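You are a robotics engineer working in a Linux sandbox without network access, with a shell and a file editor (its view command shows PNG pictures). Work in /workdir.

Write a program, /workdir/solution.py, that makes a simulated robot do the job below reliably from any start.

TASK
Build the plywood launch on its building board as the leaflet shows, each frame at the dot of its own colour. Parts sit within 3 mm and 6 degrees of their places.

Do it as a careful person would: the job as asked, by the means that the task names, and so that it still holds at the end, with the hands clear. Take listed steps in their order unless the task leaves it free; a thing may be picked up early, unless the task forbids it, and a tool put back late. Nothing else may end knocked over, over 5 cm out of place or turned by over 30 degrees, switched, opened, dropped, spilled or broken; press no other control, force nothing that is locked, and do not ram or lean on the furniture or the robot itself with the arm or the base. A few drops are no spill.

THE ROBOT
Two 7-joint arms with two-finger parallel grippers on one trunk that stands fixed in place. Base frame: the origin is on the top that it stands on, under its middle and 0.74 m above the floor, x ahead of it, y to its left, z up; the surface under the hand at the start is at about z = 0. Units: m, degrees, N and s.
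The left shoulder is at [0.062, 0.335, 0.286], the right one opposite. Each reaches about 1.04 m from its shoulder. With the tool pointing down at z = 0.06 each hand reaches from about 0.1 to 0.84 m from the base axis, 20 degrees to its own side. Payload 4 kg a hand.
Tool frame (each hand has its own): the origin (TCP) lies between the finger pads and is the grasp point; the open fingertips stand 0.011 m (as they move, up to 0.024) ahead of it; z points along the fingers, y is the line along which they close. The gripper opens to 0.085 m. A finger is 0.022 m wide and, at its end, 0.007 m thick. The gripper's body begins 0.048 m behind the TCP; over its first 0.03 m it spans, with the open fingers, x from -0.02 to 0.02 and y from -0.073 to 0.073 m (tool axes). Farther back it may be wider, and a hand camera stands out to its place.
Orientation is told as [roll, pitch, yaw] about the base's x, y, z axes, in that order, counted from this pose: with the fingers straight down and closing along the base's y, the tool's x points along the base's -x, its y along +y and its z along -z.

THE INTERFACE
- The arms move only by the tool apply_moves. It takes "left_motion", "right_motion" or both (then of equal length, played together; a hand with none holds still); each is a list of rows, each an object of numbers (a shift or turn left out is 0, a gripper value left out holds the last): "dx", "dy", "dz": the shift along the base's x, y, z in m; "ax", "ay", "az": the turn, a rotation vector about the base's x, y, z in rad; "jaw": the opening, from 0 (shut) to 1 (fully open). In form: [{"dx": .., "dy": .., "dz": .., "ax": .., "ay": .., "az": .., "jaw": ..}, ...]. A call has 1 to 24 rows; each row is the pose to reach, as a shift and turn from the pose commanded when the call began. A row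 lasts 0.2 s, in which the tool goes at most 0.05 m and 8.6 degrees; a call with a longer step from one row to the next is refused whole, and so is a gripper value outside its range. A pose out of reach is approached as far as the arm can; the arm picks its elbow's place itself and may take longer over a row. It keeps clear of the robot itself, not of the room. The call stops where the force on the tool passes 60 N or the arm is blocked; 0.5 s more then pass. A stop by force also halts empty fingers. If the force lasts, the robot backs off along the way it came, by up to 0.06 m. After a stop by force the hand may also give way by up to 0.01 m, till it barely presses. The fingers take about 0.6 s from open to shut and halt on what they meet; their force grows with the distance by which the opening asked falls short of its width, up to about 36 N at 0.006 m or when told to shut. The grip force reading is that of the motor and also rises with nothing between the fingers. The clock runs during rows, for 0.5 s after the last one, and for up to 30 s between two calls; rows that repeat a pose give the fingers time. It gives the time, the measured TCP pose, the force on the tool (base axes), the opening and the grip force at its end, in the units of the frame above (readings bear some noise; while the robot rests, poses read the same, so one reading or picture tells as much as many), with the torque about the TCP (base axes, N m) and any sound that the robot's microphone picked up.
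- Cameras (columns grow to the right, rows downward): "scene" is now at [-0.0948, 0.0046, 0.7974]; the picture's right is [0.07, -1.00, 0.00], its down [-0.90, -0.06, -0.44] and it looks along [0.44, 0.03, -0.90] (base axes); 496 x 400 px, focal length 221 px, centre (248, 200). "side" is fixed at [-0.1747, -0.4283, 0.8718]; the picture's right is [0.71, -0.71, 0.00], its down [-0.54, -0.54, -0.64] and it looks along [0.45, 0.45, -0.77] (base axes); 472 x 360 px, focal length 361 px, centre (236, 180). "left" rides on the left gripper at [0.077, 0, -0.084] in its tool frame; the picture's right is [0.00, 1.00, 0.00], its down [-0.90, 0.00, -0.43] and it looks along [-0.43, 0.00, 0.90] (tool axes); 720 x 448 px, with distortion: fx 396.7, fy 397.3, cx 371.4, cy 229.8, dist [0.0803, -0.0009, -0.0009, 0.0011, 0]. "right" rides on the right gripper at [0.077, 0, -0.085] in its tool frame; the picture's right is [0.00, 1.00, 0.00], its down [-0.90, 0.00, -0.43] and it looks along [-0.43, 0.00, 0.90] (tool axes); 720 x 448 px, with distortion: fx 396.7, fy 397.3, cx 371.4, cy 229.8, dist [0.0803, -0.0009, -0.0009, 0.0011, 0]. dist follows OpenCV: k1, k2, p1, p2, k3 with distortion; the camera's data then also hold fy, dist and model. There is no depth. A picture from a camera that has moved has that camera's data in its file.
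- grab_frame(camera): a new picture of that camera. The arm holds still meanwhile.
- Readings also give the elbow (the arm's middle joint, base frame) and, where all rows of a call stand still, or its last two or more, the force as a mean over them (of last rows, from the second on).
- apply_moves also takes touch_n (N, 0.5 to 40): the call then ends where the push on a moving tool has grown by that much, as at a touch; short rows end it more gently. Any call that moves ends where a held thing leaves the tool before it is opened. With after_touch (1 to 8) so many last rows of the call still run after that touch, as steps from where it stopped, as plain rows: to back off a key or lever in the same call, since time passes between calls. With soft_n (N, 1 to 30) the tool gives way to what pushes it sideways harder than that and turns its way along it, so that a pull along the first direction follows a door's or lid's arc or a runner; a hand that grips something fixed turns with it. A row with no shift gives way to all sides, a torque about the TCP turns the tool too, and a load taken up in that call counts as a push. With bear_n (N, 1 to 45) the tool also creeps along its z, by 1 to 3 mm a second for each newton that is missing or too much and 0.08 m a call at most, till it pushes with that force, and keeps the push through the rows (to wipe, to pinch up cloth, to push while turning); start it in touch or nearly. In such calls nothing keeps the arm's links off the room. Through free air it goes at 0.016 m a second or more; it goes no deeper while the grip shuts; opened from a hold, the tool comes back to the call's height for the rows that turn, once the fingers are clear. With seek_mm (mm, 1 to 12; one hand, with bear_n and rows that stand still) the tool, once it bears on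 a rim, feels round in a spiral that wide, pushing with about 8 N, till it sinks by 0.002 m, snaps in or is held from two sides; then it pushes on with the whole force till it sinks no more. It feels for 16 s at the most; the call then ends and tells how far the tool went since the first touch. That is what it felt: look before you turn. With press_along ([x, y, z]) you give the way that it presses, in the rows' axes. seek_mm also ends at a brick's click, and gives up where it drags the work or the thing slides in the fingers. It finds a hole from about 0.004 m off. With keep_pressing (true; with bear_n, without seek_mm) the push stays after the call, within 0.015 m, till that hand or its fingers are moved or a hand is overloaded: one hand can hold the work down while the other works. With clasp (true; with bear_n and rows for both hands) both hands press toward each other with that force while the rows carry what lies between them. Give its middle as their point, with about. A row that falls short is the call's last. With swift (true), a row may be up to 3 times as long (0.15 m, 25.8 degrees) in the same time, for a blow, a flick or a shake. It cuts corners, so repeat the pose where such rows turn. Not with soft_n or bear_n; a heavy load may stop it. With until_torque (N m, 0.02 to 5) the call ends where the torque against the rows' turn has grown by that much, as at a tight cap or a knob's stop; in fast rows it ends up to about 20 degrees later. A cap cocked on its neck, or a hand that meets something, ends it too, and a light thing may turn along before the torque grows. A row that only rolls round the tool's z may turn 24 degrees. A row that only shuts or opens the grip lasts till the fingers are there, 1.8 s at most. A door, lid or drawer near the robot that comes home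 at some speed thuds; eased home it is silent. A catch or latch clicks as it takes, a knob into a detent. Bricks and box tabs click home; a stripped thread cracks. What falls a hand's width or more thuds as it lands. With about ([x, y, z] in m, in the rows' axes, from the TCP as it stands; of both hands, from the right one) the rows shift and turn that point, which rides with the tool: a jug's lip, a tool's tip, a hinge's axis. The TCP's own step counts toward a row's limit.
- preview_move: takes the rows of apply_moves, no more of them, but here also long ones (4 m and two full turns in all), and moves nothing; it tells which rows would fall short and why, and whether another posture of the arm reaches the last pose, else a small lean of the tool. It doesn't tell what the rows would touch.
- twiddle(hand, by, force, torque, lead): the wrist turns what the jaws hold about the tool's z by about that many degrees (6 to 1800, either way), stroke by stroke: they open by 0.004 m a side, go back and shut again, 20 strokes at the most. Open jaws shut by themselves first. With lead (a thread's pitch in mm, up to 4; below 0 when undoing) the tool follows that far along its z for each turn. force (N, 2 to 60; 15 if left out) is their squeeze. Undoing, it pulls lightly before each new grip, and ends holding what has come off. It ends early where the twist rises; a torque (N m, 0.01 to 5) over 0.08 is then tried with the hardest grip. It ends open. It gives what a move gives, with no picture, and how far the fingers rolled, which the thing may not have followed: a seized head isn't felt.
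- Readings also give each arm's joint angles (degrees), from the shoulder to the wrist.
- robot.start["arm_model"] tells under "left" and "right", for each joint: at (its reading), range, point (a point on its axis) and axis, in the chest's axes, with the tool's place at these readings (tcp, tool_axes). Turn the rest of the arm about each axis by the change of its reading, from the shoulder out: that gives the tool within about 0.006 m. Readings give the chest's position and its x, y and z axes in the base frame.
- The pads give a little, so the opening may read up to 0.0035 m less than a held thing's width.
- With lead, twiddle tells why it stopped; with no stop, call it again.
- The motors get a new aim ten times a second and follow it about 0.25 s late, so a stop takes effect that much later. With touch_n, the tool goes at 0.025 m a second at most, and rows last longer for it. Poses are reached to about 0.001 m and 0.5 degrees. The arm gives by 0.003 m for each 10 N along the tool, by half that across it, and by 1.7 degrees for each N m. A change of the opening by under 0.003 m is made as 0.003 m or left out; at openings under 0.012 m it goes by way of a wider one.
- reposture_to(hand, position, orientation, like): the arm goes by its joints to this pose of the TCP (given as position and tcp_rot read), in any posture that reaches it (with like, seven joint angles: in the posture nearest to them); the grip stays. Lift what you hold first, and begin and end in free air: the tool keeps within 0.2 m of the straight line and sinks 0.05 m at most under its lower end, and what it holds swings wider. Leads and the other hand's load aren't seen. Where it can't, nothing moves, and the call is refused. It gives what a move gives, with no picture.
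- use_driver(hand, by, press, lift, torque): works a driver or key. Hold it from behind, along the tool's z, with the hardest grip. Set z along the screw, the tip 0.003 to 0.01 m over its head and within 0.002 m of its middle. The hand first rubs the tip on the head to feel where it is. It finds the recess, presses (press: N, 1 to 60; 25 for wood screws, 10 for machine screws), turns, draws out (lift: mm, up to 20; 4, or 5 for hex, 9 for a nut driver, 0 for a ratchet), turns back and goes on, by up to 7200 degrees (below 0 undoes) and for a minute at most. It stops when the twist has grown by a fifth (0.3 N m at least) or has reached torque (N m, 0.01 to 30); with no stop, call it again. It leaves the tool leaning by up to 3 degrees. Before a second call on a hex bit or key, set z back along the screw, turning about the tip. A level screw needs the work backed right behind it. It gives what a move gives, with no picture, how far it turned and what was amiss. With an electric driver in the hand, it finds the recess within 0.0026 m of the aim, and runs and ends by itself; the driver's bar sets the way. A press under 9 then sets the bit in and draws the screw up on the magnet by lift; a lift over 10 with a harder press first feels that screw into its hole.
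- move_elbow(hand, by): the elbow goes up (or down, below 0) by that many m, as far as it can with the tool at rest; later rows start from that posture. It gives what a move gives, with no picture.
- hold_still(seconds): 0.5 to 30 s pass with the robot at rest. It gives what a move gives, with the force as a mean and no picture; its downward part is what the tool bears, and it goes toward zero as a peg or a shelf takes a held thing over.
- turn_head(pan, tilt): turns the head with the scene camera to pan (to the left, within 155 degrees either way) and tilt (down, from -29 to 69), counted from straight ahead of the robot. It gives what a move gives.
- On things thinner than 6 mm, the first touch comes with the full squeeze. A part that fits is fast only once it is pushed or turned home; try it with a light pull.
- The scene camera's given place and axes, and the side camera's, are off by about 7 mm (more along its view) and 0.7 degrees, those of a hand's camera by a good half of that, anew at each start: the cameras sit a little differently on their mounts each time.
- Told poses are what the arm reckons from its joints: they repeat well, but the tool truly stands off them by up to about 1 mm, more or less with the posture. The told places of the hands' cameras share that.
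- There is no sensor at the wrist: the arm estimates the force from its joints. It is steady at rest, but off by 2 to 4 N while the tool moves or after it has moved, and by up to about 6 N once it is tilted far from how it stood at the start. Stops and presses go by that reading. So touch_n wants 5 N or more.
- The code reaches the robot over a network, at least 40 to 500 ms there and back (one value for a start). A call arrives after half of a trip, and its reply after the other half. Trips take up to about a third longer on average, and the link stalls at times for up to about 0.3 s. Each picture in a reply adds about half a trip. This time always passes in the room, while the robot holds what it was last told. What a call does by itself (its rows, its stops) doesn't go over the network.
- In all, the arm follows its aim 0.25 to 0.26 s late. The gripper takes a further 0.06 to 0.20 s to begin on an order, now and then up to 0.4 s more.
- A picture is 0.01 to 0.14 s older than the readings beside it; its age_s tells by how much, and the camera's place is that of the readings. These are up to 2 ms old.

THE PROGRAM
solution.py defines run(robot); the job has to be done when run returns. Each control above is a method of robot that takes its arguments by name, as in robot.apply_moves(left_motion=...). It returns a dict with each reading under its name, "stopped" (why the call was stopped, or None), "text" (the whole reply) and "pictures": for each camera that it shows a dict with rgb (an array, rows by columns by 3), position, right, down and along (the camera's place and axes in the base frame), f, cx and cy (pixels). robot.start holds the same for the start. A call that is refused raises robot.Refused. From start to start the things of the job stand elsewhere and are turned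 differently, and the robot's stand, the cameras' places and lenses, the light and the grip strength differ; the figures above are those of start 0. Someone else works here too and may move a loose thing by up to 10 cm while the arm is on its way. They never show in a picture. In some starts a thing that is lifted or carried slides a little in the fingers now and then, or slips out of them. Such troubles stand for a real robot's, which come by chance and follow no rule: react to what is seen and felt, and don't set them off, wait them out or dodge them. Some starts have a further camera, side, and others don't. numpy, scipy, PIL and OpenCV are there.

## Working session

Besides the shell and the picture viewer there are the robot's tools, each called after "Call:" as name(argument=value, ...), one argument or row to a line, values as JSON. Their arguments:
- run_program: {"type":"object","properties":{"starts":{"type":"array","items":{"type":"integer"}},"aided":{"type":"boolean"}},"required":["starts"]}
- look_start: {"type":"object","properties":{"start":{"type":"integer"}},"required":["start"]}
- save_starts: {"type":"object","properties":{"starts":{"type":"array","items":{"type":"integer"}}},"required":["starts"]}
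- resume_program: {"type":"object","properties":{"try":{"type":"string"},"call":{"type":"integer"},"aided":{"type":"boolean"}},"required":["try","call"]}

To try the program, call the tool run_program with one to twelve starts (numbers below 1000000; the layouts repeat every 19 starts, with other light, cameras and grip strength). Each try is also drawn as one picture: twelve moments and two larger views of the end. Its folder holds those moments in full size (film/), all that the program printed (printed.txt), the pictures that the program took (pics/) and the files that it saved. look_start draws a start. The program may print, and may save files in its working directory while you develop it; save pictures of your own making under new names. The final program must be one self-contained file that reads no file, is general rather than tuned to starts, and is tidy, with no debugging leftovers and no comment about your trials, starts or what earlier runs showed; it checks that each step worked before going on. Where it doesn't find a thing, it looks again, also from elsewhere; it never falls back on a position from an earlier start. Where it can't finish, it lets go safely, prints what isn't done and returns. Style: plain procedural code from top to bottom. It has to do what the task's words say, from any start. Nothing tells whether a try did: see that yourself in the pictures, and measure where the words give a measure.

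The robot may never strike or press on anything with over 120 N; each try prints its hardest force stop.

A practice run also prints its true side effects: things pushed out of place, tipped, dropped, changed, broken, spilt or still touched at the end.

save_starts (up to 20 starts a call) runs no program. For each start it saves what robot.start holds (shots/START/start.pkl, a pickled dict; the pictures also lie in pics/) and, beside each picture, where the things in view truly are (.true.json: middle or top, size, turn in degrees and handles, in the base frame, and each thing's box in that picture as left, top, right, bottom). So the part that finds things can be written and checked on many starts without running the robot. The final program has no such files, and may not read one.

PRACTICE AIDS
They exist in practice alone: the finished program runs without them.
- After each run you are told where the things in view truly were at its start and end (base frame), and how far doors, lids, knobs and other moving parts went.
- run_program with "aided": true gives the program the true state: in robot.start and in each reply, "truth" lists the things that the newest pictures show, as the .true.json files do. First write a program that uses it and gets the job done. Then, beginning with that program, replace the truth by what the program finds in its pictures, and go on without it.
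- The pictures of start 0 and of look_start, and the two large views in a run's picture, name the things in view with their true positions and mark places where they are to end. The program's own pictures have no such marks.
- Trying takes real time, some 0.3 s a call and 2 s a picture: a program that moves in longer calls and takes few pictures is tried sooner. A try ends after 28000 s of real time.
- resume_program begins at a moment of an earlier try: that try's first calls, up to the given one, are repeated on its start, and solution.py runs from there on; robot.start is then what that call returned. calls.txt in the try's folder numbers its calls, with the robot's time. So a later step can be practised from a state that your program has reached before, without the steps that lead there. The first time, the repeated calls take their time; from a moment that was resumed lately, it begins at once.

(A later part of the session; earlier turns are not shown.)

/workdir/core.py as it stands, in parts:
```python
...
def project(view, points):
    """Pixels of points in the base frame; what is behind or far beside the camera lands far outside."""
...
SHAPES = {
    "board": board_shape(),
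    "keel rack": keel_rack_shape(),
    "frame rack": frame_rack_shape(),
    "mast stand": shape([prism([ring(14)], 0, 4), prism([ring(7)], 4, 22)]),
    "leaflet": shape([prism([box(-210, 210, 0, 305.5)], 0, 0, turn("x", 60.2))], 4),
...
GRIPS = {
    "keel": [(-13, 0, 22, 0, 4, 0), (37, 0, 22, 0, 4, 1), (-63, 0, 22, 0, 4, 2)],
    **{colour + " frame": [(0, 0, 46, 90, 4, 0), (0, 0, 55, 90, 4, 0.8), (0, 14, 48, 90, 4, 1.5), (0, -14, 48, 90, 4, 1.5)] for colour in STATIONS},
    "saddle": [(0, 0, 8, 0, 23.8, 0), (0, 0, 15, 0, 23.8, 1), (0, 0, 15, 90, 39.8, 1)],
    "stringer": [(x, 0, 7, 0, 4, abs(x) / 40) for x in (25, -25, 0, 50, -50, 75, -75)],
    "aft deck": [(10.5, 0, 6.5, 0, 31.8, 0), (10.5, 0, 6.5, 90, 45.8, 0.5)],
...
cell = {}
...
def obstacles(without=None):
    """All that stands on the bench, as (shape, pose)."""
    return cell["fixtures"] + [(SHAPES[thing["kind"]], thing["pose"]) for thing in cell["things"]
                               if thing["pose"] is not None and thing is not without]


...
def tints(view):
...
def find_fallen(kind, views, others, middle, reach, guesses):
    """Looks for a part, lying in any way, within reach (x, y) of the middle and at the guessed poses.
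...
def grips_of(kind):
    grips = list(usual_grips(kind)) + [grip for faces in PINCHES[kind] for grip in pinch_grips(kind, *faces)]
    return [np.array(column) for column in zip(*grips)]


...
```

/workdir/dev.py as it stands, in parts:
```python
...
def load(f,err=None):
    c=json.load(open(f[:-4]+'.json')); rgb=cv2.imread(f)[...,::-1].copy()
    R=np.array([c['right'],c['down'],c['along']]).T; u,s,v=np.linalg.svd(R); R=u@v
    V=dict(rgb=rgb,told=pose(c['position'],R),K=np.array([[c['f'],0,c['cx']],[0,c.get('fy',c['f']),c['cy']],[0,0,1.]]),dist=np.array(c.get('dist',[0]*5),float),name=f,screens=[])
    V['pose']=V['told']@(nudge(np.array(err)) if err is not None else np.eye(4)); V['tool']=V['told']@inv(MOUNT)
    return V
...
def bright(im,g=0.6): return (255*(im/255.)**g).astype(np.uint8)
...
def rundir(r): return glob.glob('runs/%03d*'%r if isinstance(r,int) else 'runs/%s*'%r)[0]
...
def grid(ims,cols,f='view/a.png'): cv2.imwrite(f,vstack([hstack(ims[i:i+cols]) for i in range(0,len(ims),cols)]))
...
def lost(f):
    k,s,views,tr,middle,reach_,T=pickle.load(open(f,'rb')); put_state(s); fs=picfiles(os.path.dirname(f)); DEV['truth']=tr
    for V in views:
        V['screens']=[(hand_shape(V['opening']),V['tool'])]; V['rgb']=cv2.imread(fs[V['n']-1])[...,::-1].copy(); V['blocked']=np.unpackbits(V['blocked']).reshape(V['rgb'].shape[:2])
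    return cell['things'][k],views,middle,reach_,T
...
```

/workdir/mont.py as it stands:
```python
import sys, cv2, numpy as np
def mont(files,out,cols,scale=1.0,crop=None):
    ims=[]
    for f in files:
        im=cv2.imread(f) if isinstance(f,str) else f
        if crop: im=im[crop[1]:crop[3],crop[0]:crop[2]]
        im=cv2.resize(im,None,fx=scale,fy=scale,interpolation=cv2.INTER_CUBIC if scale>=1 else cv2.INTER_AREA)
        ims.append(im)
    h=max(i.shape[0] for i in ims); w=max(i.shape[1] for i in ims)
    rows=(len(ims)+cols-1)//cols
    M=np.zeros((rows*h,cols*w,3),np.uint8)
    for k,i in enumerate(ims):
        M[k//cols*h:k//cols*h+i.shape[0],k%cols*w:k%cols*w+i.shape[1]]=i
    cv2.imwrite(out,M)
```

View /workdir/runs/024_start103/film.png

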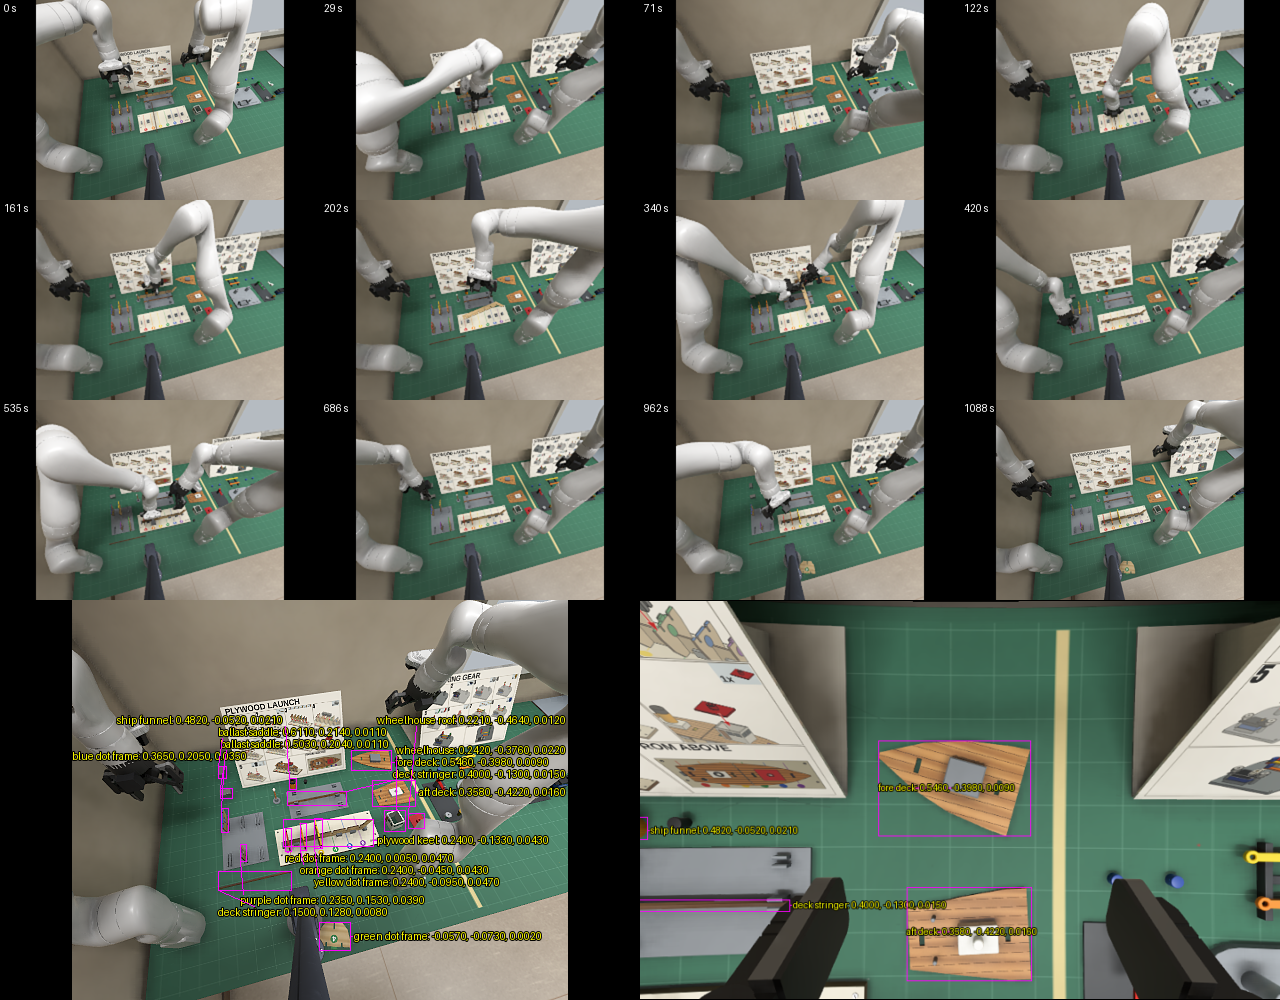

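```bash
cd /workdir; cat > /tmp/m.py <<'EOF'
from dev import *
import resource,time,tracemalloc
rss=lambda: resource.getrusage(resource.RUSAGE_SELF).ru_maxrss//1024
print('import',rss())
f='runs/024_start104/lost_%s.pkl'
import re
L=open('runs/024_start104/notes.txt').read().splitlines()
for n in range(1,60):
    if os.path.exists(f%n):
        k,s,views,tr,middle,reach_,T=pickle.load(open(f%n,'rb'))
        if len(views)>6: break
thing,views,middle,rch,T0=lost(f%n); print(n,len(views),rss()); t=time.time()
T,share=find_fallen(thing['kind'],views,obstacles(thing),middle,rch,[]); print(share,rss(),time.time()-t)
for k in SHAPES:
    if k in GRIPS: grips_of(k)
print(rss())
EOF
OMP_NUM_THREADS=1 PYTHONPATH=. python3 /tmp/m.py; cat t11.py
```

```text
from dev import *
import sys,time,core
ims=[]; G=[]
for k in ('WM','WE'):
    if k in os.environ: setattr(core,k,float(os.environ[k]))
def evshow(V,kind,others,T,pad):
    c=evidence(V,kind,others); V=dict(V); g=(c[...,0]+1)*100; V['rgb']=np.clip(np.dstack([g,g+100*np.maximum(c[...,1],0)*(kind in MARKS),g+200*length(c[...,2:])]),0,255).astype(np.uint8); return pshow(V,kind,T,pad=pad)
for f in sys.argv[1:]:
    r,n=f.split(':'); r={'57':'019_start57','60':'019_start60','63':'019_start63'}.get(r,'021_start'+r if len(r)==2 else r); f=rundir(r)+'/lost_%s.pkl'%n
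    thing,views,middle,rch,T0=lost(f); kind=thing['kind']; t=time.time(); DEV['tried']=[]
    others=obstacles(thing); T,sure=find_fallen(kind,views,others,middle,rch,G or [seat_of(thing)]); G=[T] if os.environ.get("G") else []
    print(f[5:],kind,'%.1fs'%(time.time()-t),'%.2f'%sure,None if T is None else (brief(inv(cell['board'])@T),true_error(kind,T)))
    for w,c,s,n,fl,P in sorted(DEV['tried'],key=lambda a:-a[0])[:int(os.environ.get('N',0))]: print('    %.0f sup %.2f share %.2f n %d %s'%(w,c,s,n,fl),brief(inv(cell['board'])@P))
    pad=int(os.environ.get('P',25)); ims+=[pshow(V,kind,T,others=others,pad=pad) for V in (views*2)[:4]]+[evshow(views[0],kind,others,T,pad)]
grid(ims,5)Traceback (most recent call last):
  File "/tmp/m.py", line 1, in <module>
    from dev import *
  File "/workdir/dev.py", line 2, in <module>
    from core import *
  File "/workdir/core.py", line 5, in <module>
    import cv2
ModuleNotFoundError: No module named 'cv2'
```

```bash
cd /workdir; awk '$1>=832 && $1<=1040' runs/024_start96/notes.txt | grep -v "view\|held\|miss" | cut -c1-170 | head -40; echo; awk '$1>=1445 && $1<=1580' runs/024_start104/notes.txt | cut -c1-170; echo;  awk '$1>=1392 && $1<=1550' runs/024_start106/notes.txt | cut -c1-170; grep -n "spot bollard" runs/024_start106/notes.txt
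```

```text
 832 2688 === part 10 stringer call 832 real 4606
 832 2688 grip stringer left cost 0.9 [25.0 0.0 31.0 | 0.0 0.0 0.0] w 4.0 20.0
 835 2710 close stringer 1.0 [-1.3 0.1 3.4 | 0.0 0.0 0.1] true-est [-2.1 0.3 -3.4 | -0.1]
 837 2714 close stringer 0.99 [0.0 -0.1 0.7 | 0.0 0.2 -0.0] true-est [-2.1 0.2 -4.1 | -0.1]
 841 2723 down None [-0.1 0.2 -0.6 | 0.1 0.1 -0.1] [-0.6, -0.8, 1.3]
 842 2725 shut 0.0041 19.9 [-1.5, -0.8, 3.7]
 844 2728 DROP stringer 0.00 [-300.5 61.1 64.6 | 0.1 0.0 -89.8]
 845 2730 LOST None 0.0159 [325.9 555.2 96.1 | 179.9 0.1 0.2]
 846 2732 then None 0.0159
 846 2732 TROUBLE the stringer slipped out of the fingers
 855 2764 fallen stringer 0.42 [-85.2 196.3 100.9 | 73.3 59.4 -1.7]
 855 2764 dump 15
 879 2887 fallen stringer 0.9 [100.8 -21.8 58.9 | 0.2 0.0 179.8]
 879 2887 dump 16
 889 2954 closer stringer False 0.66 [136.5 8.2 24.4 | -113.5 -0.9 -179.6] true-est [-29.7 35.7 34.6 | -0.4]
 889 2954 dump 17
 889 2954 TROUBLE no hand can get at the stringer
 898 3020 fallen stringer 0.56 [140.5 13.6 17.2 | -90.0 -0.0 -179.4]
 898 3020 dump 18
 910 3096 closer stringer False 0.47 [119.3 12.0 26.5 | 90.0 -0.1 0.1] true-est [-33.6 18.5 32.5 | -0.1]
 910 3096 dump 19
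 934 3232 fallen stringer 0.4 [159.8 21.3 38.6 | -69.4 -6.6 177.5]
 934 3232 dump 20
 959 3359 fallen stringer 0.51 [160.0 8.8 13.9 | -0.0 0.1 0.1]
 959 3359 dump 21
 972 3439 closer stringer False 0.49 [136.5 11.3 25.5 | -90.0 0.0 179.8] true-est [-32.9 35.6 33.5 | 0.2]
 972 3439 dump 22
 972 3439 TROUBLE the stringer wasn't found
 996 3571 fallen stringer 0.83 [101.6 -21.8 78.6 | -180.0 0.1 179.8]
 996 3571 dump 23
1006 3635 closer stringer True 0.9 [142.6 -1.4 -0.9 | -0.0 -0.0 -180.0] true-est [-20.2 41.7 59.8 | 0.0]
1006 3635 dump 24
1006 3635 NEIGHBOUR roof False 0.42
1017 3706 fallen roof 0.88 [460.3 -136.2 -0.0 | -0.0 0.0 -49.6]
1017 3706 dump 25
1033 3797 closer roof True 0.78 [459.5 -136.5 0.7 | 0.0 0.0 -49.6] true-est [1.2 -0.3 -0.7 | -0.3]
1033 3797 dump 26
1033 3797 TROUBLE no hand can get at the stringer

1445 5954 closer roof False 0.75 [190.3 1.3 115.3 | 0.0 -0.1 0.1] true-est [0.5 -0.7 -0.3 | -0.1]
1445 5954 dump 35
1445 5954 === part 16 bollard call 1445 real 11112
1445 5954 grip bollard left cost 2.4 [3.6 2.1 30.2 | 0.0 -15.0 -150.0] w 14.0 30.0
1450 6002 close bollard 0.82 [-1.0 -0.6 0.1 | -0.0 0.0 0.0] 
1452 6004 close bollard 0.82 [0.1 -0.2 0.1 | -0.0 -0.0 0.0] 
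1456 6010 down None [-0.2 0.7 -0.5 | -0.0 -0.0 0.1] [0.6, -0.3, 1.9]
1457 6012 shut 0.0141 43.9 [0.7, 0.0, 1.5]
1463 6026 DROP bollard 0.55 [201.7 -24.3 161.1 | -15.8 6.5 -45.7]
1464 6028 LOST None 0.0255 [168.4 -58.6 188.9 | 168.4 28.2 -109.1]
1465 6029 then None 0.0255
1465 6029 TROUBLE the bollard slipped out of the fingers
1479 6068 fallen bollard 0.55 [222.7 114.3 7.6 | 141.4 -66.1 -137.5]
1479 6068 dump 36
1492 6131 closer bollard False 0.58 [222.7 119.1 3.5 | -97.4 43.8 83.2] 
1492 6131 dump 37
1492 6131 TROUBLE no hand can get at the bollard
1506 6206 fallen bollard 0.58 [210.8 122.8 12.5 | 178.9 28.8 160.2]
1506 6206 dump 38
1518 6267 closer bollard True 0.45 [206.8 123.2 10.4 | -90.0 32.1 -95.8] 
1518 6267 dump 39
1545 6380 fallen bollard 0.39 [221.5 121.1 9.9 | -176.6 -76.3 179.9]
1545 6380 dump 40
1571 6505 fallen bollard 0.4 [-17.1 178.9 6.0 | 106.8 -29.4 -159.8]
1571 6505 dump 41
1571 6505 TROUBLE the bollard wasn't found

1392 5566 === part 16 bollard call 1392 real 9895
1416 5645 spot bollard 0.0 None
1416 5645 fallen bollard 0.47 [49.8 0.6 94.3 | -81.9 54.0 -171.5]
1416 5645 dump 27
1426 5706 closer bollard False 0.66 [70.8 -3.9 116.0 | -84.9 48.5 37.5] 
1426 5706 dump 28
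1426 5706 TROUBLE no hand can get at the bollard
1435 5771 fallen bollard 0.61 [-74.2 106.3 17.9 | -53.4 15.2 101.4]
1435 5771 dump 29
1448 5841 closer bollard False 0.37 [-92.5 117.3 10.2 | 142.6 65.2 37.6] 
1448 5841 dump 30
1474 5950 fallen bollard 0.51 [49.8 0.4 92.6 | -82.5 -51.2 175.7]
1474 5950 dump 31
1484 6009 closer bollard False 0.52 [62.5 -6.6 126.7 | 142.6 -31.4 122.4] 
1484 6009 dump 32
1508 6105 fallen bollard 0.0 [-405.3 -172.2 81.6 | 116.0 31.5 -156.4]
1508 6105 dump 33
1508 6105 TROUBLE the bollard wasn't found
1533 6212 fallen bollard 0.47 [192.6 -5.4 131.1 | 136.5 -4.7 178.1]
1533 6212 dump 34
1546 6278 closer bollard False 0.64 [191.5 -3.6 130.5 | -134.7 8.8 2.2] 
1546 6278 dump 35
1546 6278 TROUBLE no hand can get at the bollard
17:  26   74 spot bollard 0.0 None
18:  26   74 spot bollard 0.0 None
658:1416 5645 spot bollard 0.0 None
723:1884 7744 spot bollard 0.0 None
726:1909 7837 spot bollard 0.0 None
732:1946 7989 spot bollard 0.0 None
```

```bash
cd /workdir; export OMP_NUM_THREADS=1; cp /tmp/m.py t29.py; python3 t29.py; sed -n 1,20p runs/024_start106/notes.txt | cut -c1-120; grep -h "spot" runs/024_*/notes.txt | awk '$1<40' | sed 's/^ *[0-9]* *[0-9]* spot //' | python3 -c "
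import sys,re,collections
D=collections.defaultdict(list)
for l in sys.stdin:
    m=re.match(r'(.*?) (\d\.\d+) ',l); D[m[1]].append(float(m[2]))
for k,v in D.items(): print(k,sorted(v))"
```

```text
import 95
28 10 112
0.7290780141843972 745 24.719112396240234
745
  26   74 spot keel 0.29 [138.0 205.0 3.3 | 0.2 0.2 0.2]
  26   74 spot stringer 0.49 [210.5 -38.5 6.8 | 0.1 0.1 -91.4]
  26   74 spot stringer 0.45 [134.8 160.0 5.8 | 0.0 -0.0 -179.7]
  26   74 spot red frame 0.46 [-200.2 -6.1 3.6 | -0.0 -0.2 -179.2]
  26   74 spot orange frame 0.3 [-95.2 124.2 4.0 | -0.1 -0.1 -179.9]
  26   74 spot yellow frame 0.43 [-148.1 123.9 3.7 | -0.0 0.1 -179.9]
  26   74 spot green frame 0.26 [-94.7 -4.8 3.4 | 0.0 0.1 179.7]
  26   74 spot blue frame 0.52 [-200.0 123.9 3.7 | -0.1 0.2 -179.9]
  26   74 spot purple frame 0.5 [-148.0 -4.8 3.8 | -0.0 -0.0 -179.8]
  26   74 spot aft deck 0.66 [416.0 120.5 -0.6 | 0.0 0.1 83.7]
  26   74 spot fore deck 0.68 [394.9 372.5 0.0 | 0.0 0.2 -112.5]
  26   74 spot roof 0.77 [359.0 -101.8 0.1 | 0.0 0.0 -167.8]
  26   74 spot wheelhouse 0.65 [427.2 -209.5 0.0 | 0.0 -0.0 -136.3]
  26   74 spot saddle 0.68 [-282.0 37.3 -0.1 | -0.0 -0.0 151.6]
  26   74 spot saddle 0.41 [-73.5 -137.9 -0.5 | -0.0 -0.0 178.3]
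  26   74 spot funnel 0.53 [45.7 -150.6 -0.7 | 0.1 0.1 90.1]
  26   74 spot bollard 0.0 None
  26   74 spot bollard 0.0 None
  26   74 spot mast 0.53 [-15.3 189.1 4.0 | 0.0 -0.1 90.1]
  26   74 === part 0 keel call 26 real 269
keel [0.23, 0.29, 0.3, 0.33, 0.34, 0.38, 0.41, 0.41, 0.41, 0.44, 0.45, 0.46]
stringer [0.26, 0.28, 0.3, 0.32, 0.32, 0.35, 0.36, 0.42, 0.43, 0.45, 0.46, 0.47, 0.48, 0.49, 0.49, 0.5, 0.52, 0.53, 0.55, 0.56, 0.56, 0.57, 0.58, 0.61]
red frame [0.39, 0.42, 0.42, 0.42, 0.44, 0.46, 0.47, 0.48, 0.5, 0.51, 0.51, 0.53]
orange frame [0.3, 0.33, 0.33, 0.36, 0.41, 0.41, 0.43, 0.43, 0.44, 0.47, 0.48, 0.48]
yellow frame [0.32, 0.43, 0.44, 0.46, 0.46, 0.47, 0.48, 0.49, 0.5, 0.51, 0.52, 0.52]
green frame [0.26, 0.26, 0.27, 0.27, 0.27, 0.31, 0.32, 0.32, 0.32, 0.32, 0.33, 0.34]
blue frame [0.26, 0.51, 0.51, 0.52, 0.52, 0.54, 0.55, 0.55, 0.55, 0.57, 0.57, 0.58]
purple frame [0.46, 0.46, 0.49, 0.5, 0.5, 0.54, 0.56, 0.57, 0.57, 0.57, 0.57, 0.59]
aft deck [0.51, 0.51, 0.58, 0.6, 0.61, 0.62, 0.63, 0.65, 0.66, 0.66, 0.69, 0.7]
fore deck [0.59, 0.59, 0.61, 0.63, 0.64, 0.65, 0.68, 0.69, 0.7, 0.71, 0.72, 0.75]
roof [0.62, 0.65, 0.65, 0.66, 0.75, 0.77, 0.78, 0.79, 0.79, 0.79, 0.8, 0.84]
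wheelhouse [0.3, 0.38, 0.44, 0.47, 0.51, 0.58, 0.61, 0.64, 0.65, 0.71, 0.72, 0.76]
saddle [0.39, 0.41, 0.49, 0.49, 0.52, 0.52, 0.53, 0.53, 0.54, 0.58, 0.59, 0.62, 0.66, 0.68, 0.68, 0.71, 0.72, 0.73, 0.73, 0.74, 0.77, 0.79, 0.82, 0.82]
funnel [0.46, 0.46, 0.49, 0.53, 0.53, 0.6, 0.61, 0.63, 0.66, 0.68, 0.68, 0.71]
bollard [0.0, 0.0, 0.41, 0.51, 0.51, 0.53, 0.53, 0.54, 0.54, 0.56, 0.56, 0.57, 0.58, 0.58, 0.58, 0.59, 0.59, 0.59, 0.62, 0.64, 0.67, 0.68, 0.71, 0.72]
mast [0.2, 0.5, 0.53, 0.55, 0.56, 0.57, 0.58, 0.59, 0.59, 0.61, 0.61, 0.62]
```

```bash
cd /workdir; export OMP_NUM_THREADS=1; cat > t30.py <<'EOF'
from dev import *
thing,views,middle,rch,T0=lost('runs/024_start106/lost_27.pkl')
for V in views: tints(V); print(V['camera'],cell['mat'][V['camera']])
grid([cv2.resize(V['rgb'][...,::-1],None,fx=1,fy=1) for V in (views[1],views[4],views[6],views[9])],2)
EOF
python3 t30.py
```

```text
left [ 66.391495 110.38872   88.699615]
left [57.628967 97.00399  78.13749 ]
left [53.09652 87.13945 70.38792]
left [46.99053 76.59581 61.31307]
left [50.82125 82.31472 66.18663]
right [46.921516 80.93182  65.82503 ]
right [52.738167 89.50076  72.85964 ]
right [57.348408 96.28128  79.02753 ]
right [58.27726 97.08523 79.60052]
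right [57.20262  96.08375  78.645355]
```

View /workdir/view/a.png

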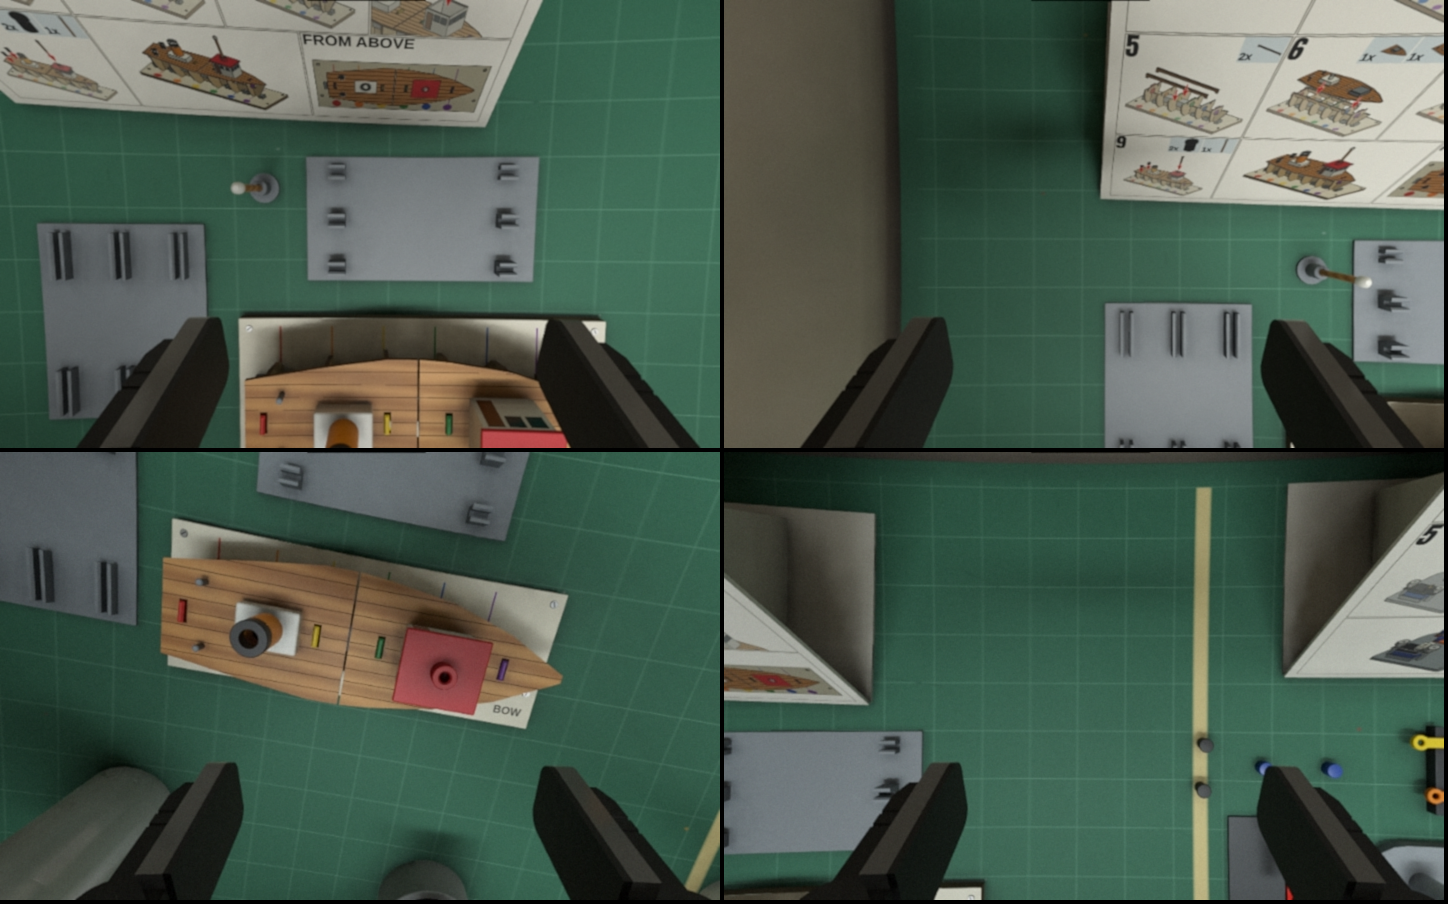

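```bash
cd /workdir; export OMP_NUM_THREADS=1; cat > t30.py <<'EOF'
from dev import *
import sys
ims=[]
for a in sys.argv[1:]:
    r,n=a.split(':'); thing,views,middle,rch,T0=lost(rundir(r)+'/lost_%s.pkl'%n); print(len(views))
    for V in views[:4]:
        im=V['rgb'][...,::-1].copy(); im=bright(im,.75); im[V['blocked']>0]//=2; c=project(V,middle*np.array([1,1,0])); cv2.circle(im,tuple(int(v) for v in c),25,(255,0,255),1); ims.append(cv2.resize(im,None,fx=.66,fy=.66,interpolation=cv2.INTER_AREA))
    while len(ims)%4: ims.append(ims[-1]*0)
grid(ims,4)
EOF
python3 t30.py 024_start96:15 024_start104:36 024_start104:37; grep -H "spot mast 0.2" runs/024*/notes.txt
```

```text
3
4
3
runs/024_start104/notes.txt:  31   81 spot mast 0.2 [0.6 186.0 3.9 | -0.1 -0.2 90.0]
```

View /workdir/view/a.png

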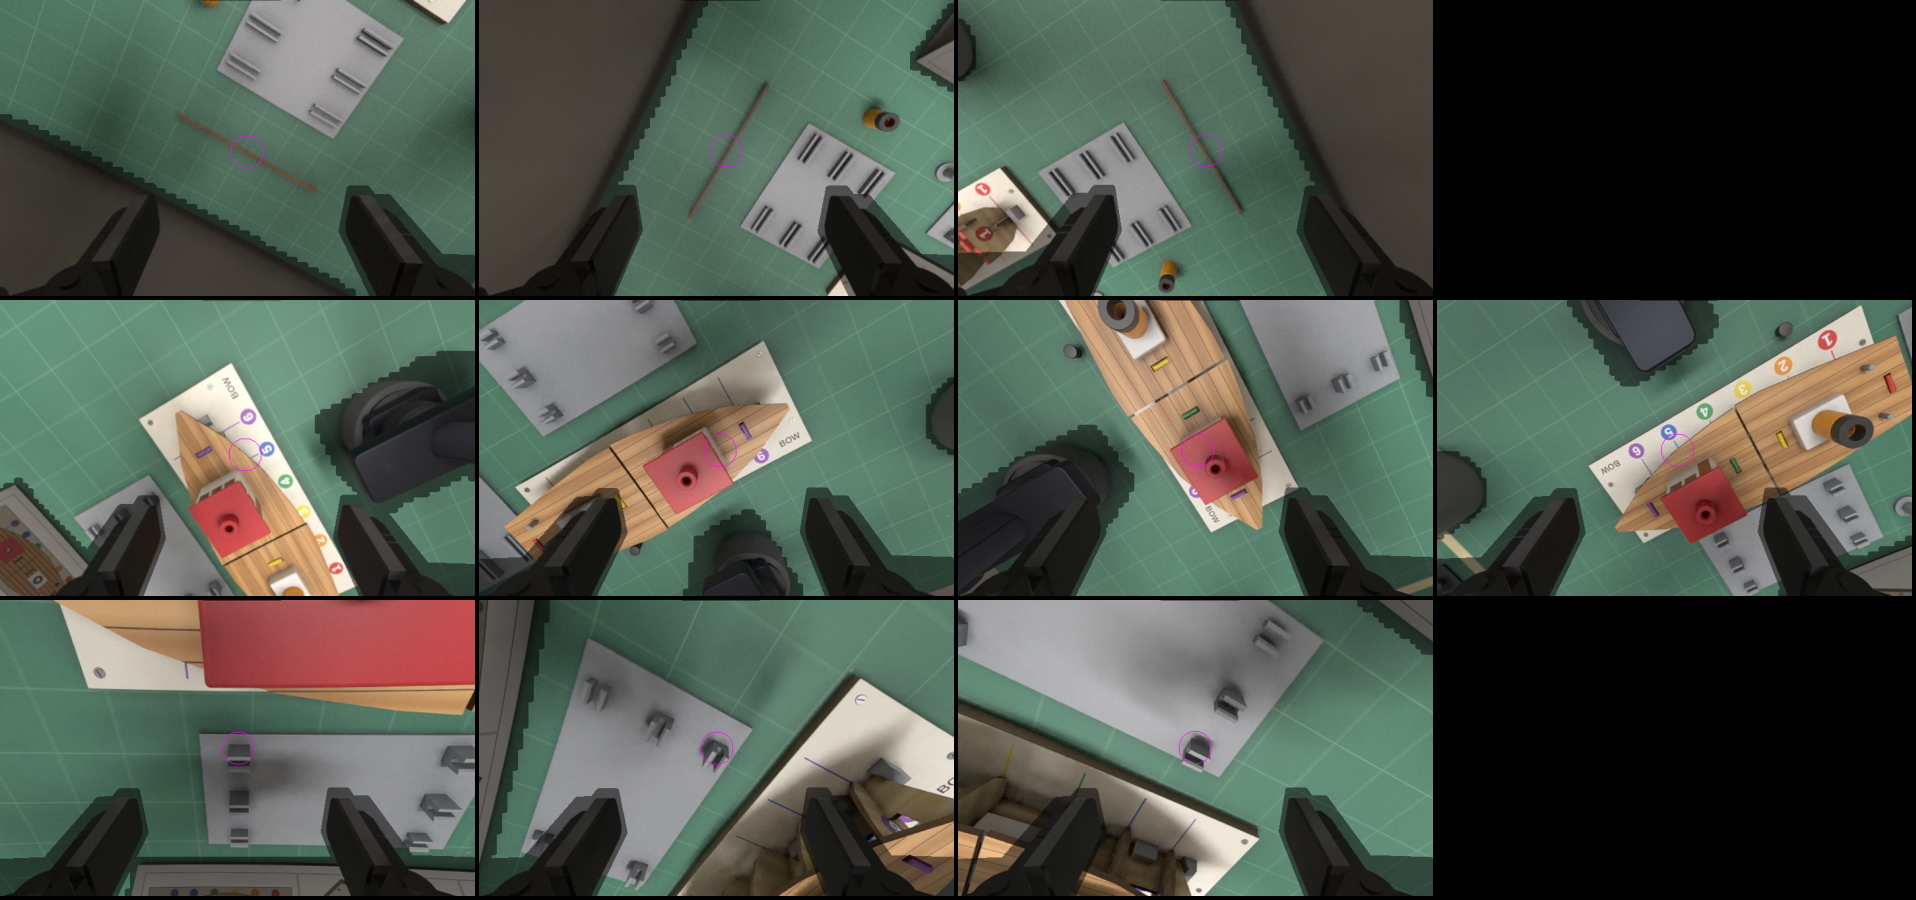

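```bash
cd /workdir && ls && wc -l p*.py && cat build_dev.sh mk.py mkfinal.py ed.py
```

```text
acc.py
ba.py
build_dev.sh
cache
core.py
dev.py
dg.py
dig.py
e1.py
e2.py
e3.py
ed.py
ex.py
kin.py
kin2.py
kin3.py
kin4.py
lib0.py
m_survey.py
mk.py
mkfinal.py
mont.py
old
p0_dev.py
p1_camera.py
p2_shapes.py
p2b_parts.py
p3_fit.py
p4_arm.py
p5_see.py
p6_find.py
p6b_fallen.py
p7_survey.py
p8_pick.py
p9_place.py
pics
runs
shots
sm.py
solution.py
start0
t1.py
t10.py
t11.py
t12.py
t13.py
t14.py
t15.py
t16.py
t17.py
t18.py
t19.py
t2.py
t20.py
t21.py
t22.py
t23.py
t24.py
t25.py
t26.py
t27.py
t28.py
t29.py
t3.py
t30.py
t4.py
t5.py
t6.py
t7.py
t8.py
t9.py
top.py
v1.py
view
x1.py
x2.py
   189 p0_dev.py
   117 p1_camera.py
   143 p2_shapes.py
   175 p2b_parts.py
    96 p3_fit.py
   442 p4_arm.py
    93 p5_see.py
   147 p6_find.py
   211 p6b_fallen.py
   205 p7_survey.py
   513 p8_pick.py
   239 p9_place.py
  2570 total
cat p1_camera.py p2_shapes.py p2b_parts.py p3_fit.py p4_arm.py p5_see.py p6_find.py p6b_fallen.py p7_survey.py p8_pick.py p9_place.py p0_dev.py > core.py
"""mk.py [until=K] [from=RUN:K]  -> solution.py (dev build); prints the call to resume from"""
import sys,os,base64,pickle,glob
os.system('sh build_dev.sh'); s=open('core.py').read()
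o=dict(a.split('=') for a in sys.argv[1:])
if 'until' in o: s+='\nDEV["until"]=%s\n'%o['until']
if 'kinds' in o: s+='\nDEV["kinds"]=%r\n'%o['kinds'].split(',')
for k in ('drop','seed','tries','slide','again','twist'):
    if k in o: s+='\nDEV[%r]=%s\n'%(k,o[k])
if 'from' in o:
    r,k=o['from'].split(':'); d=glob.glob('runs/%s*'%r)[0]; b=open(f'{d}/state_{k}.pkl','rb').read()
    s+='\nDEV["state"]=%r\n'%base64.b64encode(b).decode(); print(d,'call',pickle.loads(b)[0])
if 'exp' in o: s+='\n'+open(o['exp']).read()
open('solution.py','w').write(s)
"""mkfinal.py -> solution.py without the development aids"""
import re,os
s=''.join(open(f).read() for f in 'p1_camera.py p2_shapes.py p2b_parts.py p3_fit.py p4_arm.py p5_see.py p6_find.py p6b_fallen.py p7_survey.py p8_pick.py p9_place.py'.split())
s=''.join(l for l in s.splitlines(True) if not l.rstrip().endswith('# DEV'))
assert 'DEV' not in s and not re.search(r'\bnote\(|\bkeep\(|\bbrief\(',s)
compile(s,'solution.py','exec'); open('solution.py','w').write(s); print(len(s.splitlines()),'lines')
def rep(f,*pairs):
    s=open(f).read()
    for a,b in zip(pairs[::2],pairs[1::2]):
        assert s.count(a)==1,(f,s.count(a),a[:70])
        s=s.replace(a,b)
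    open(f,'w').write(s)
```

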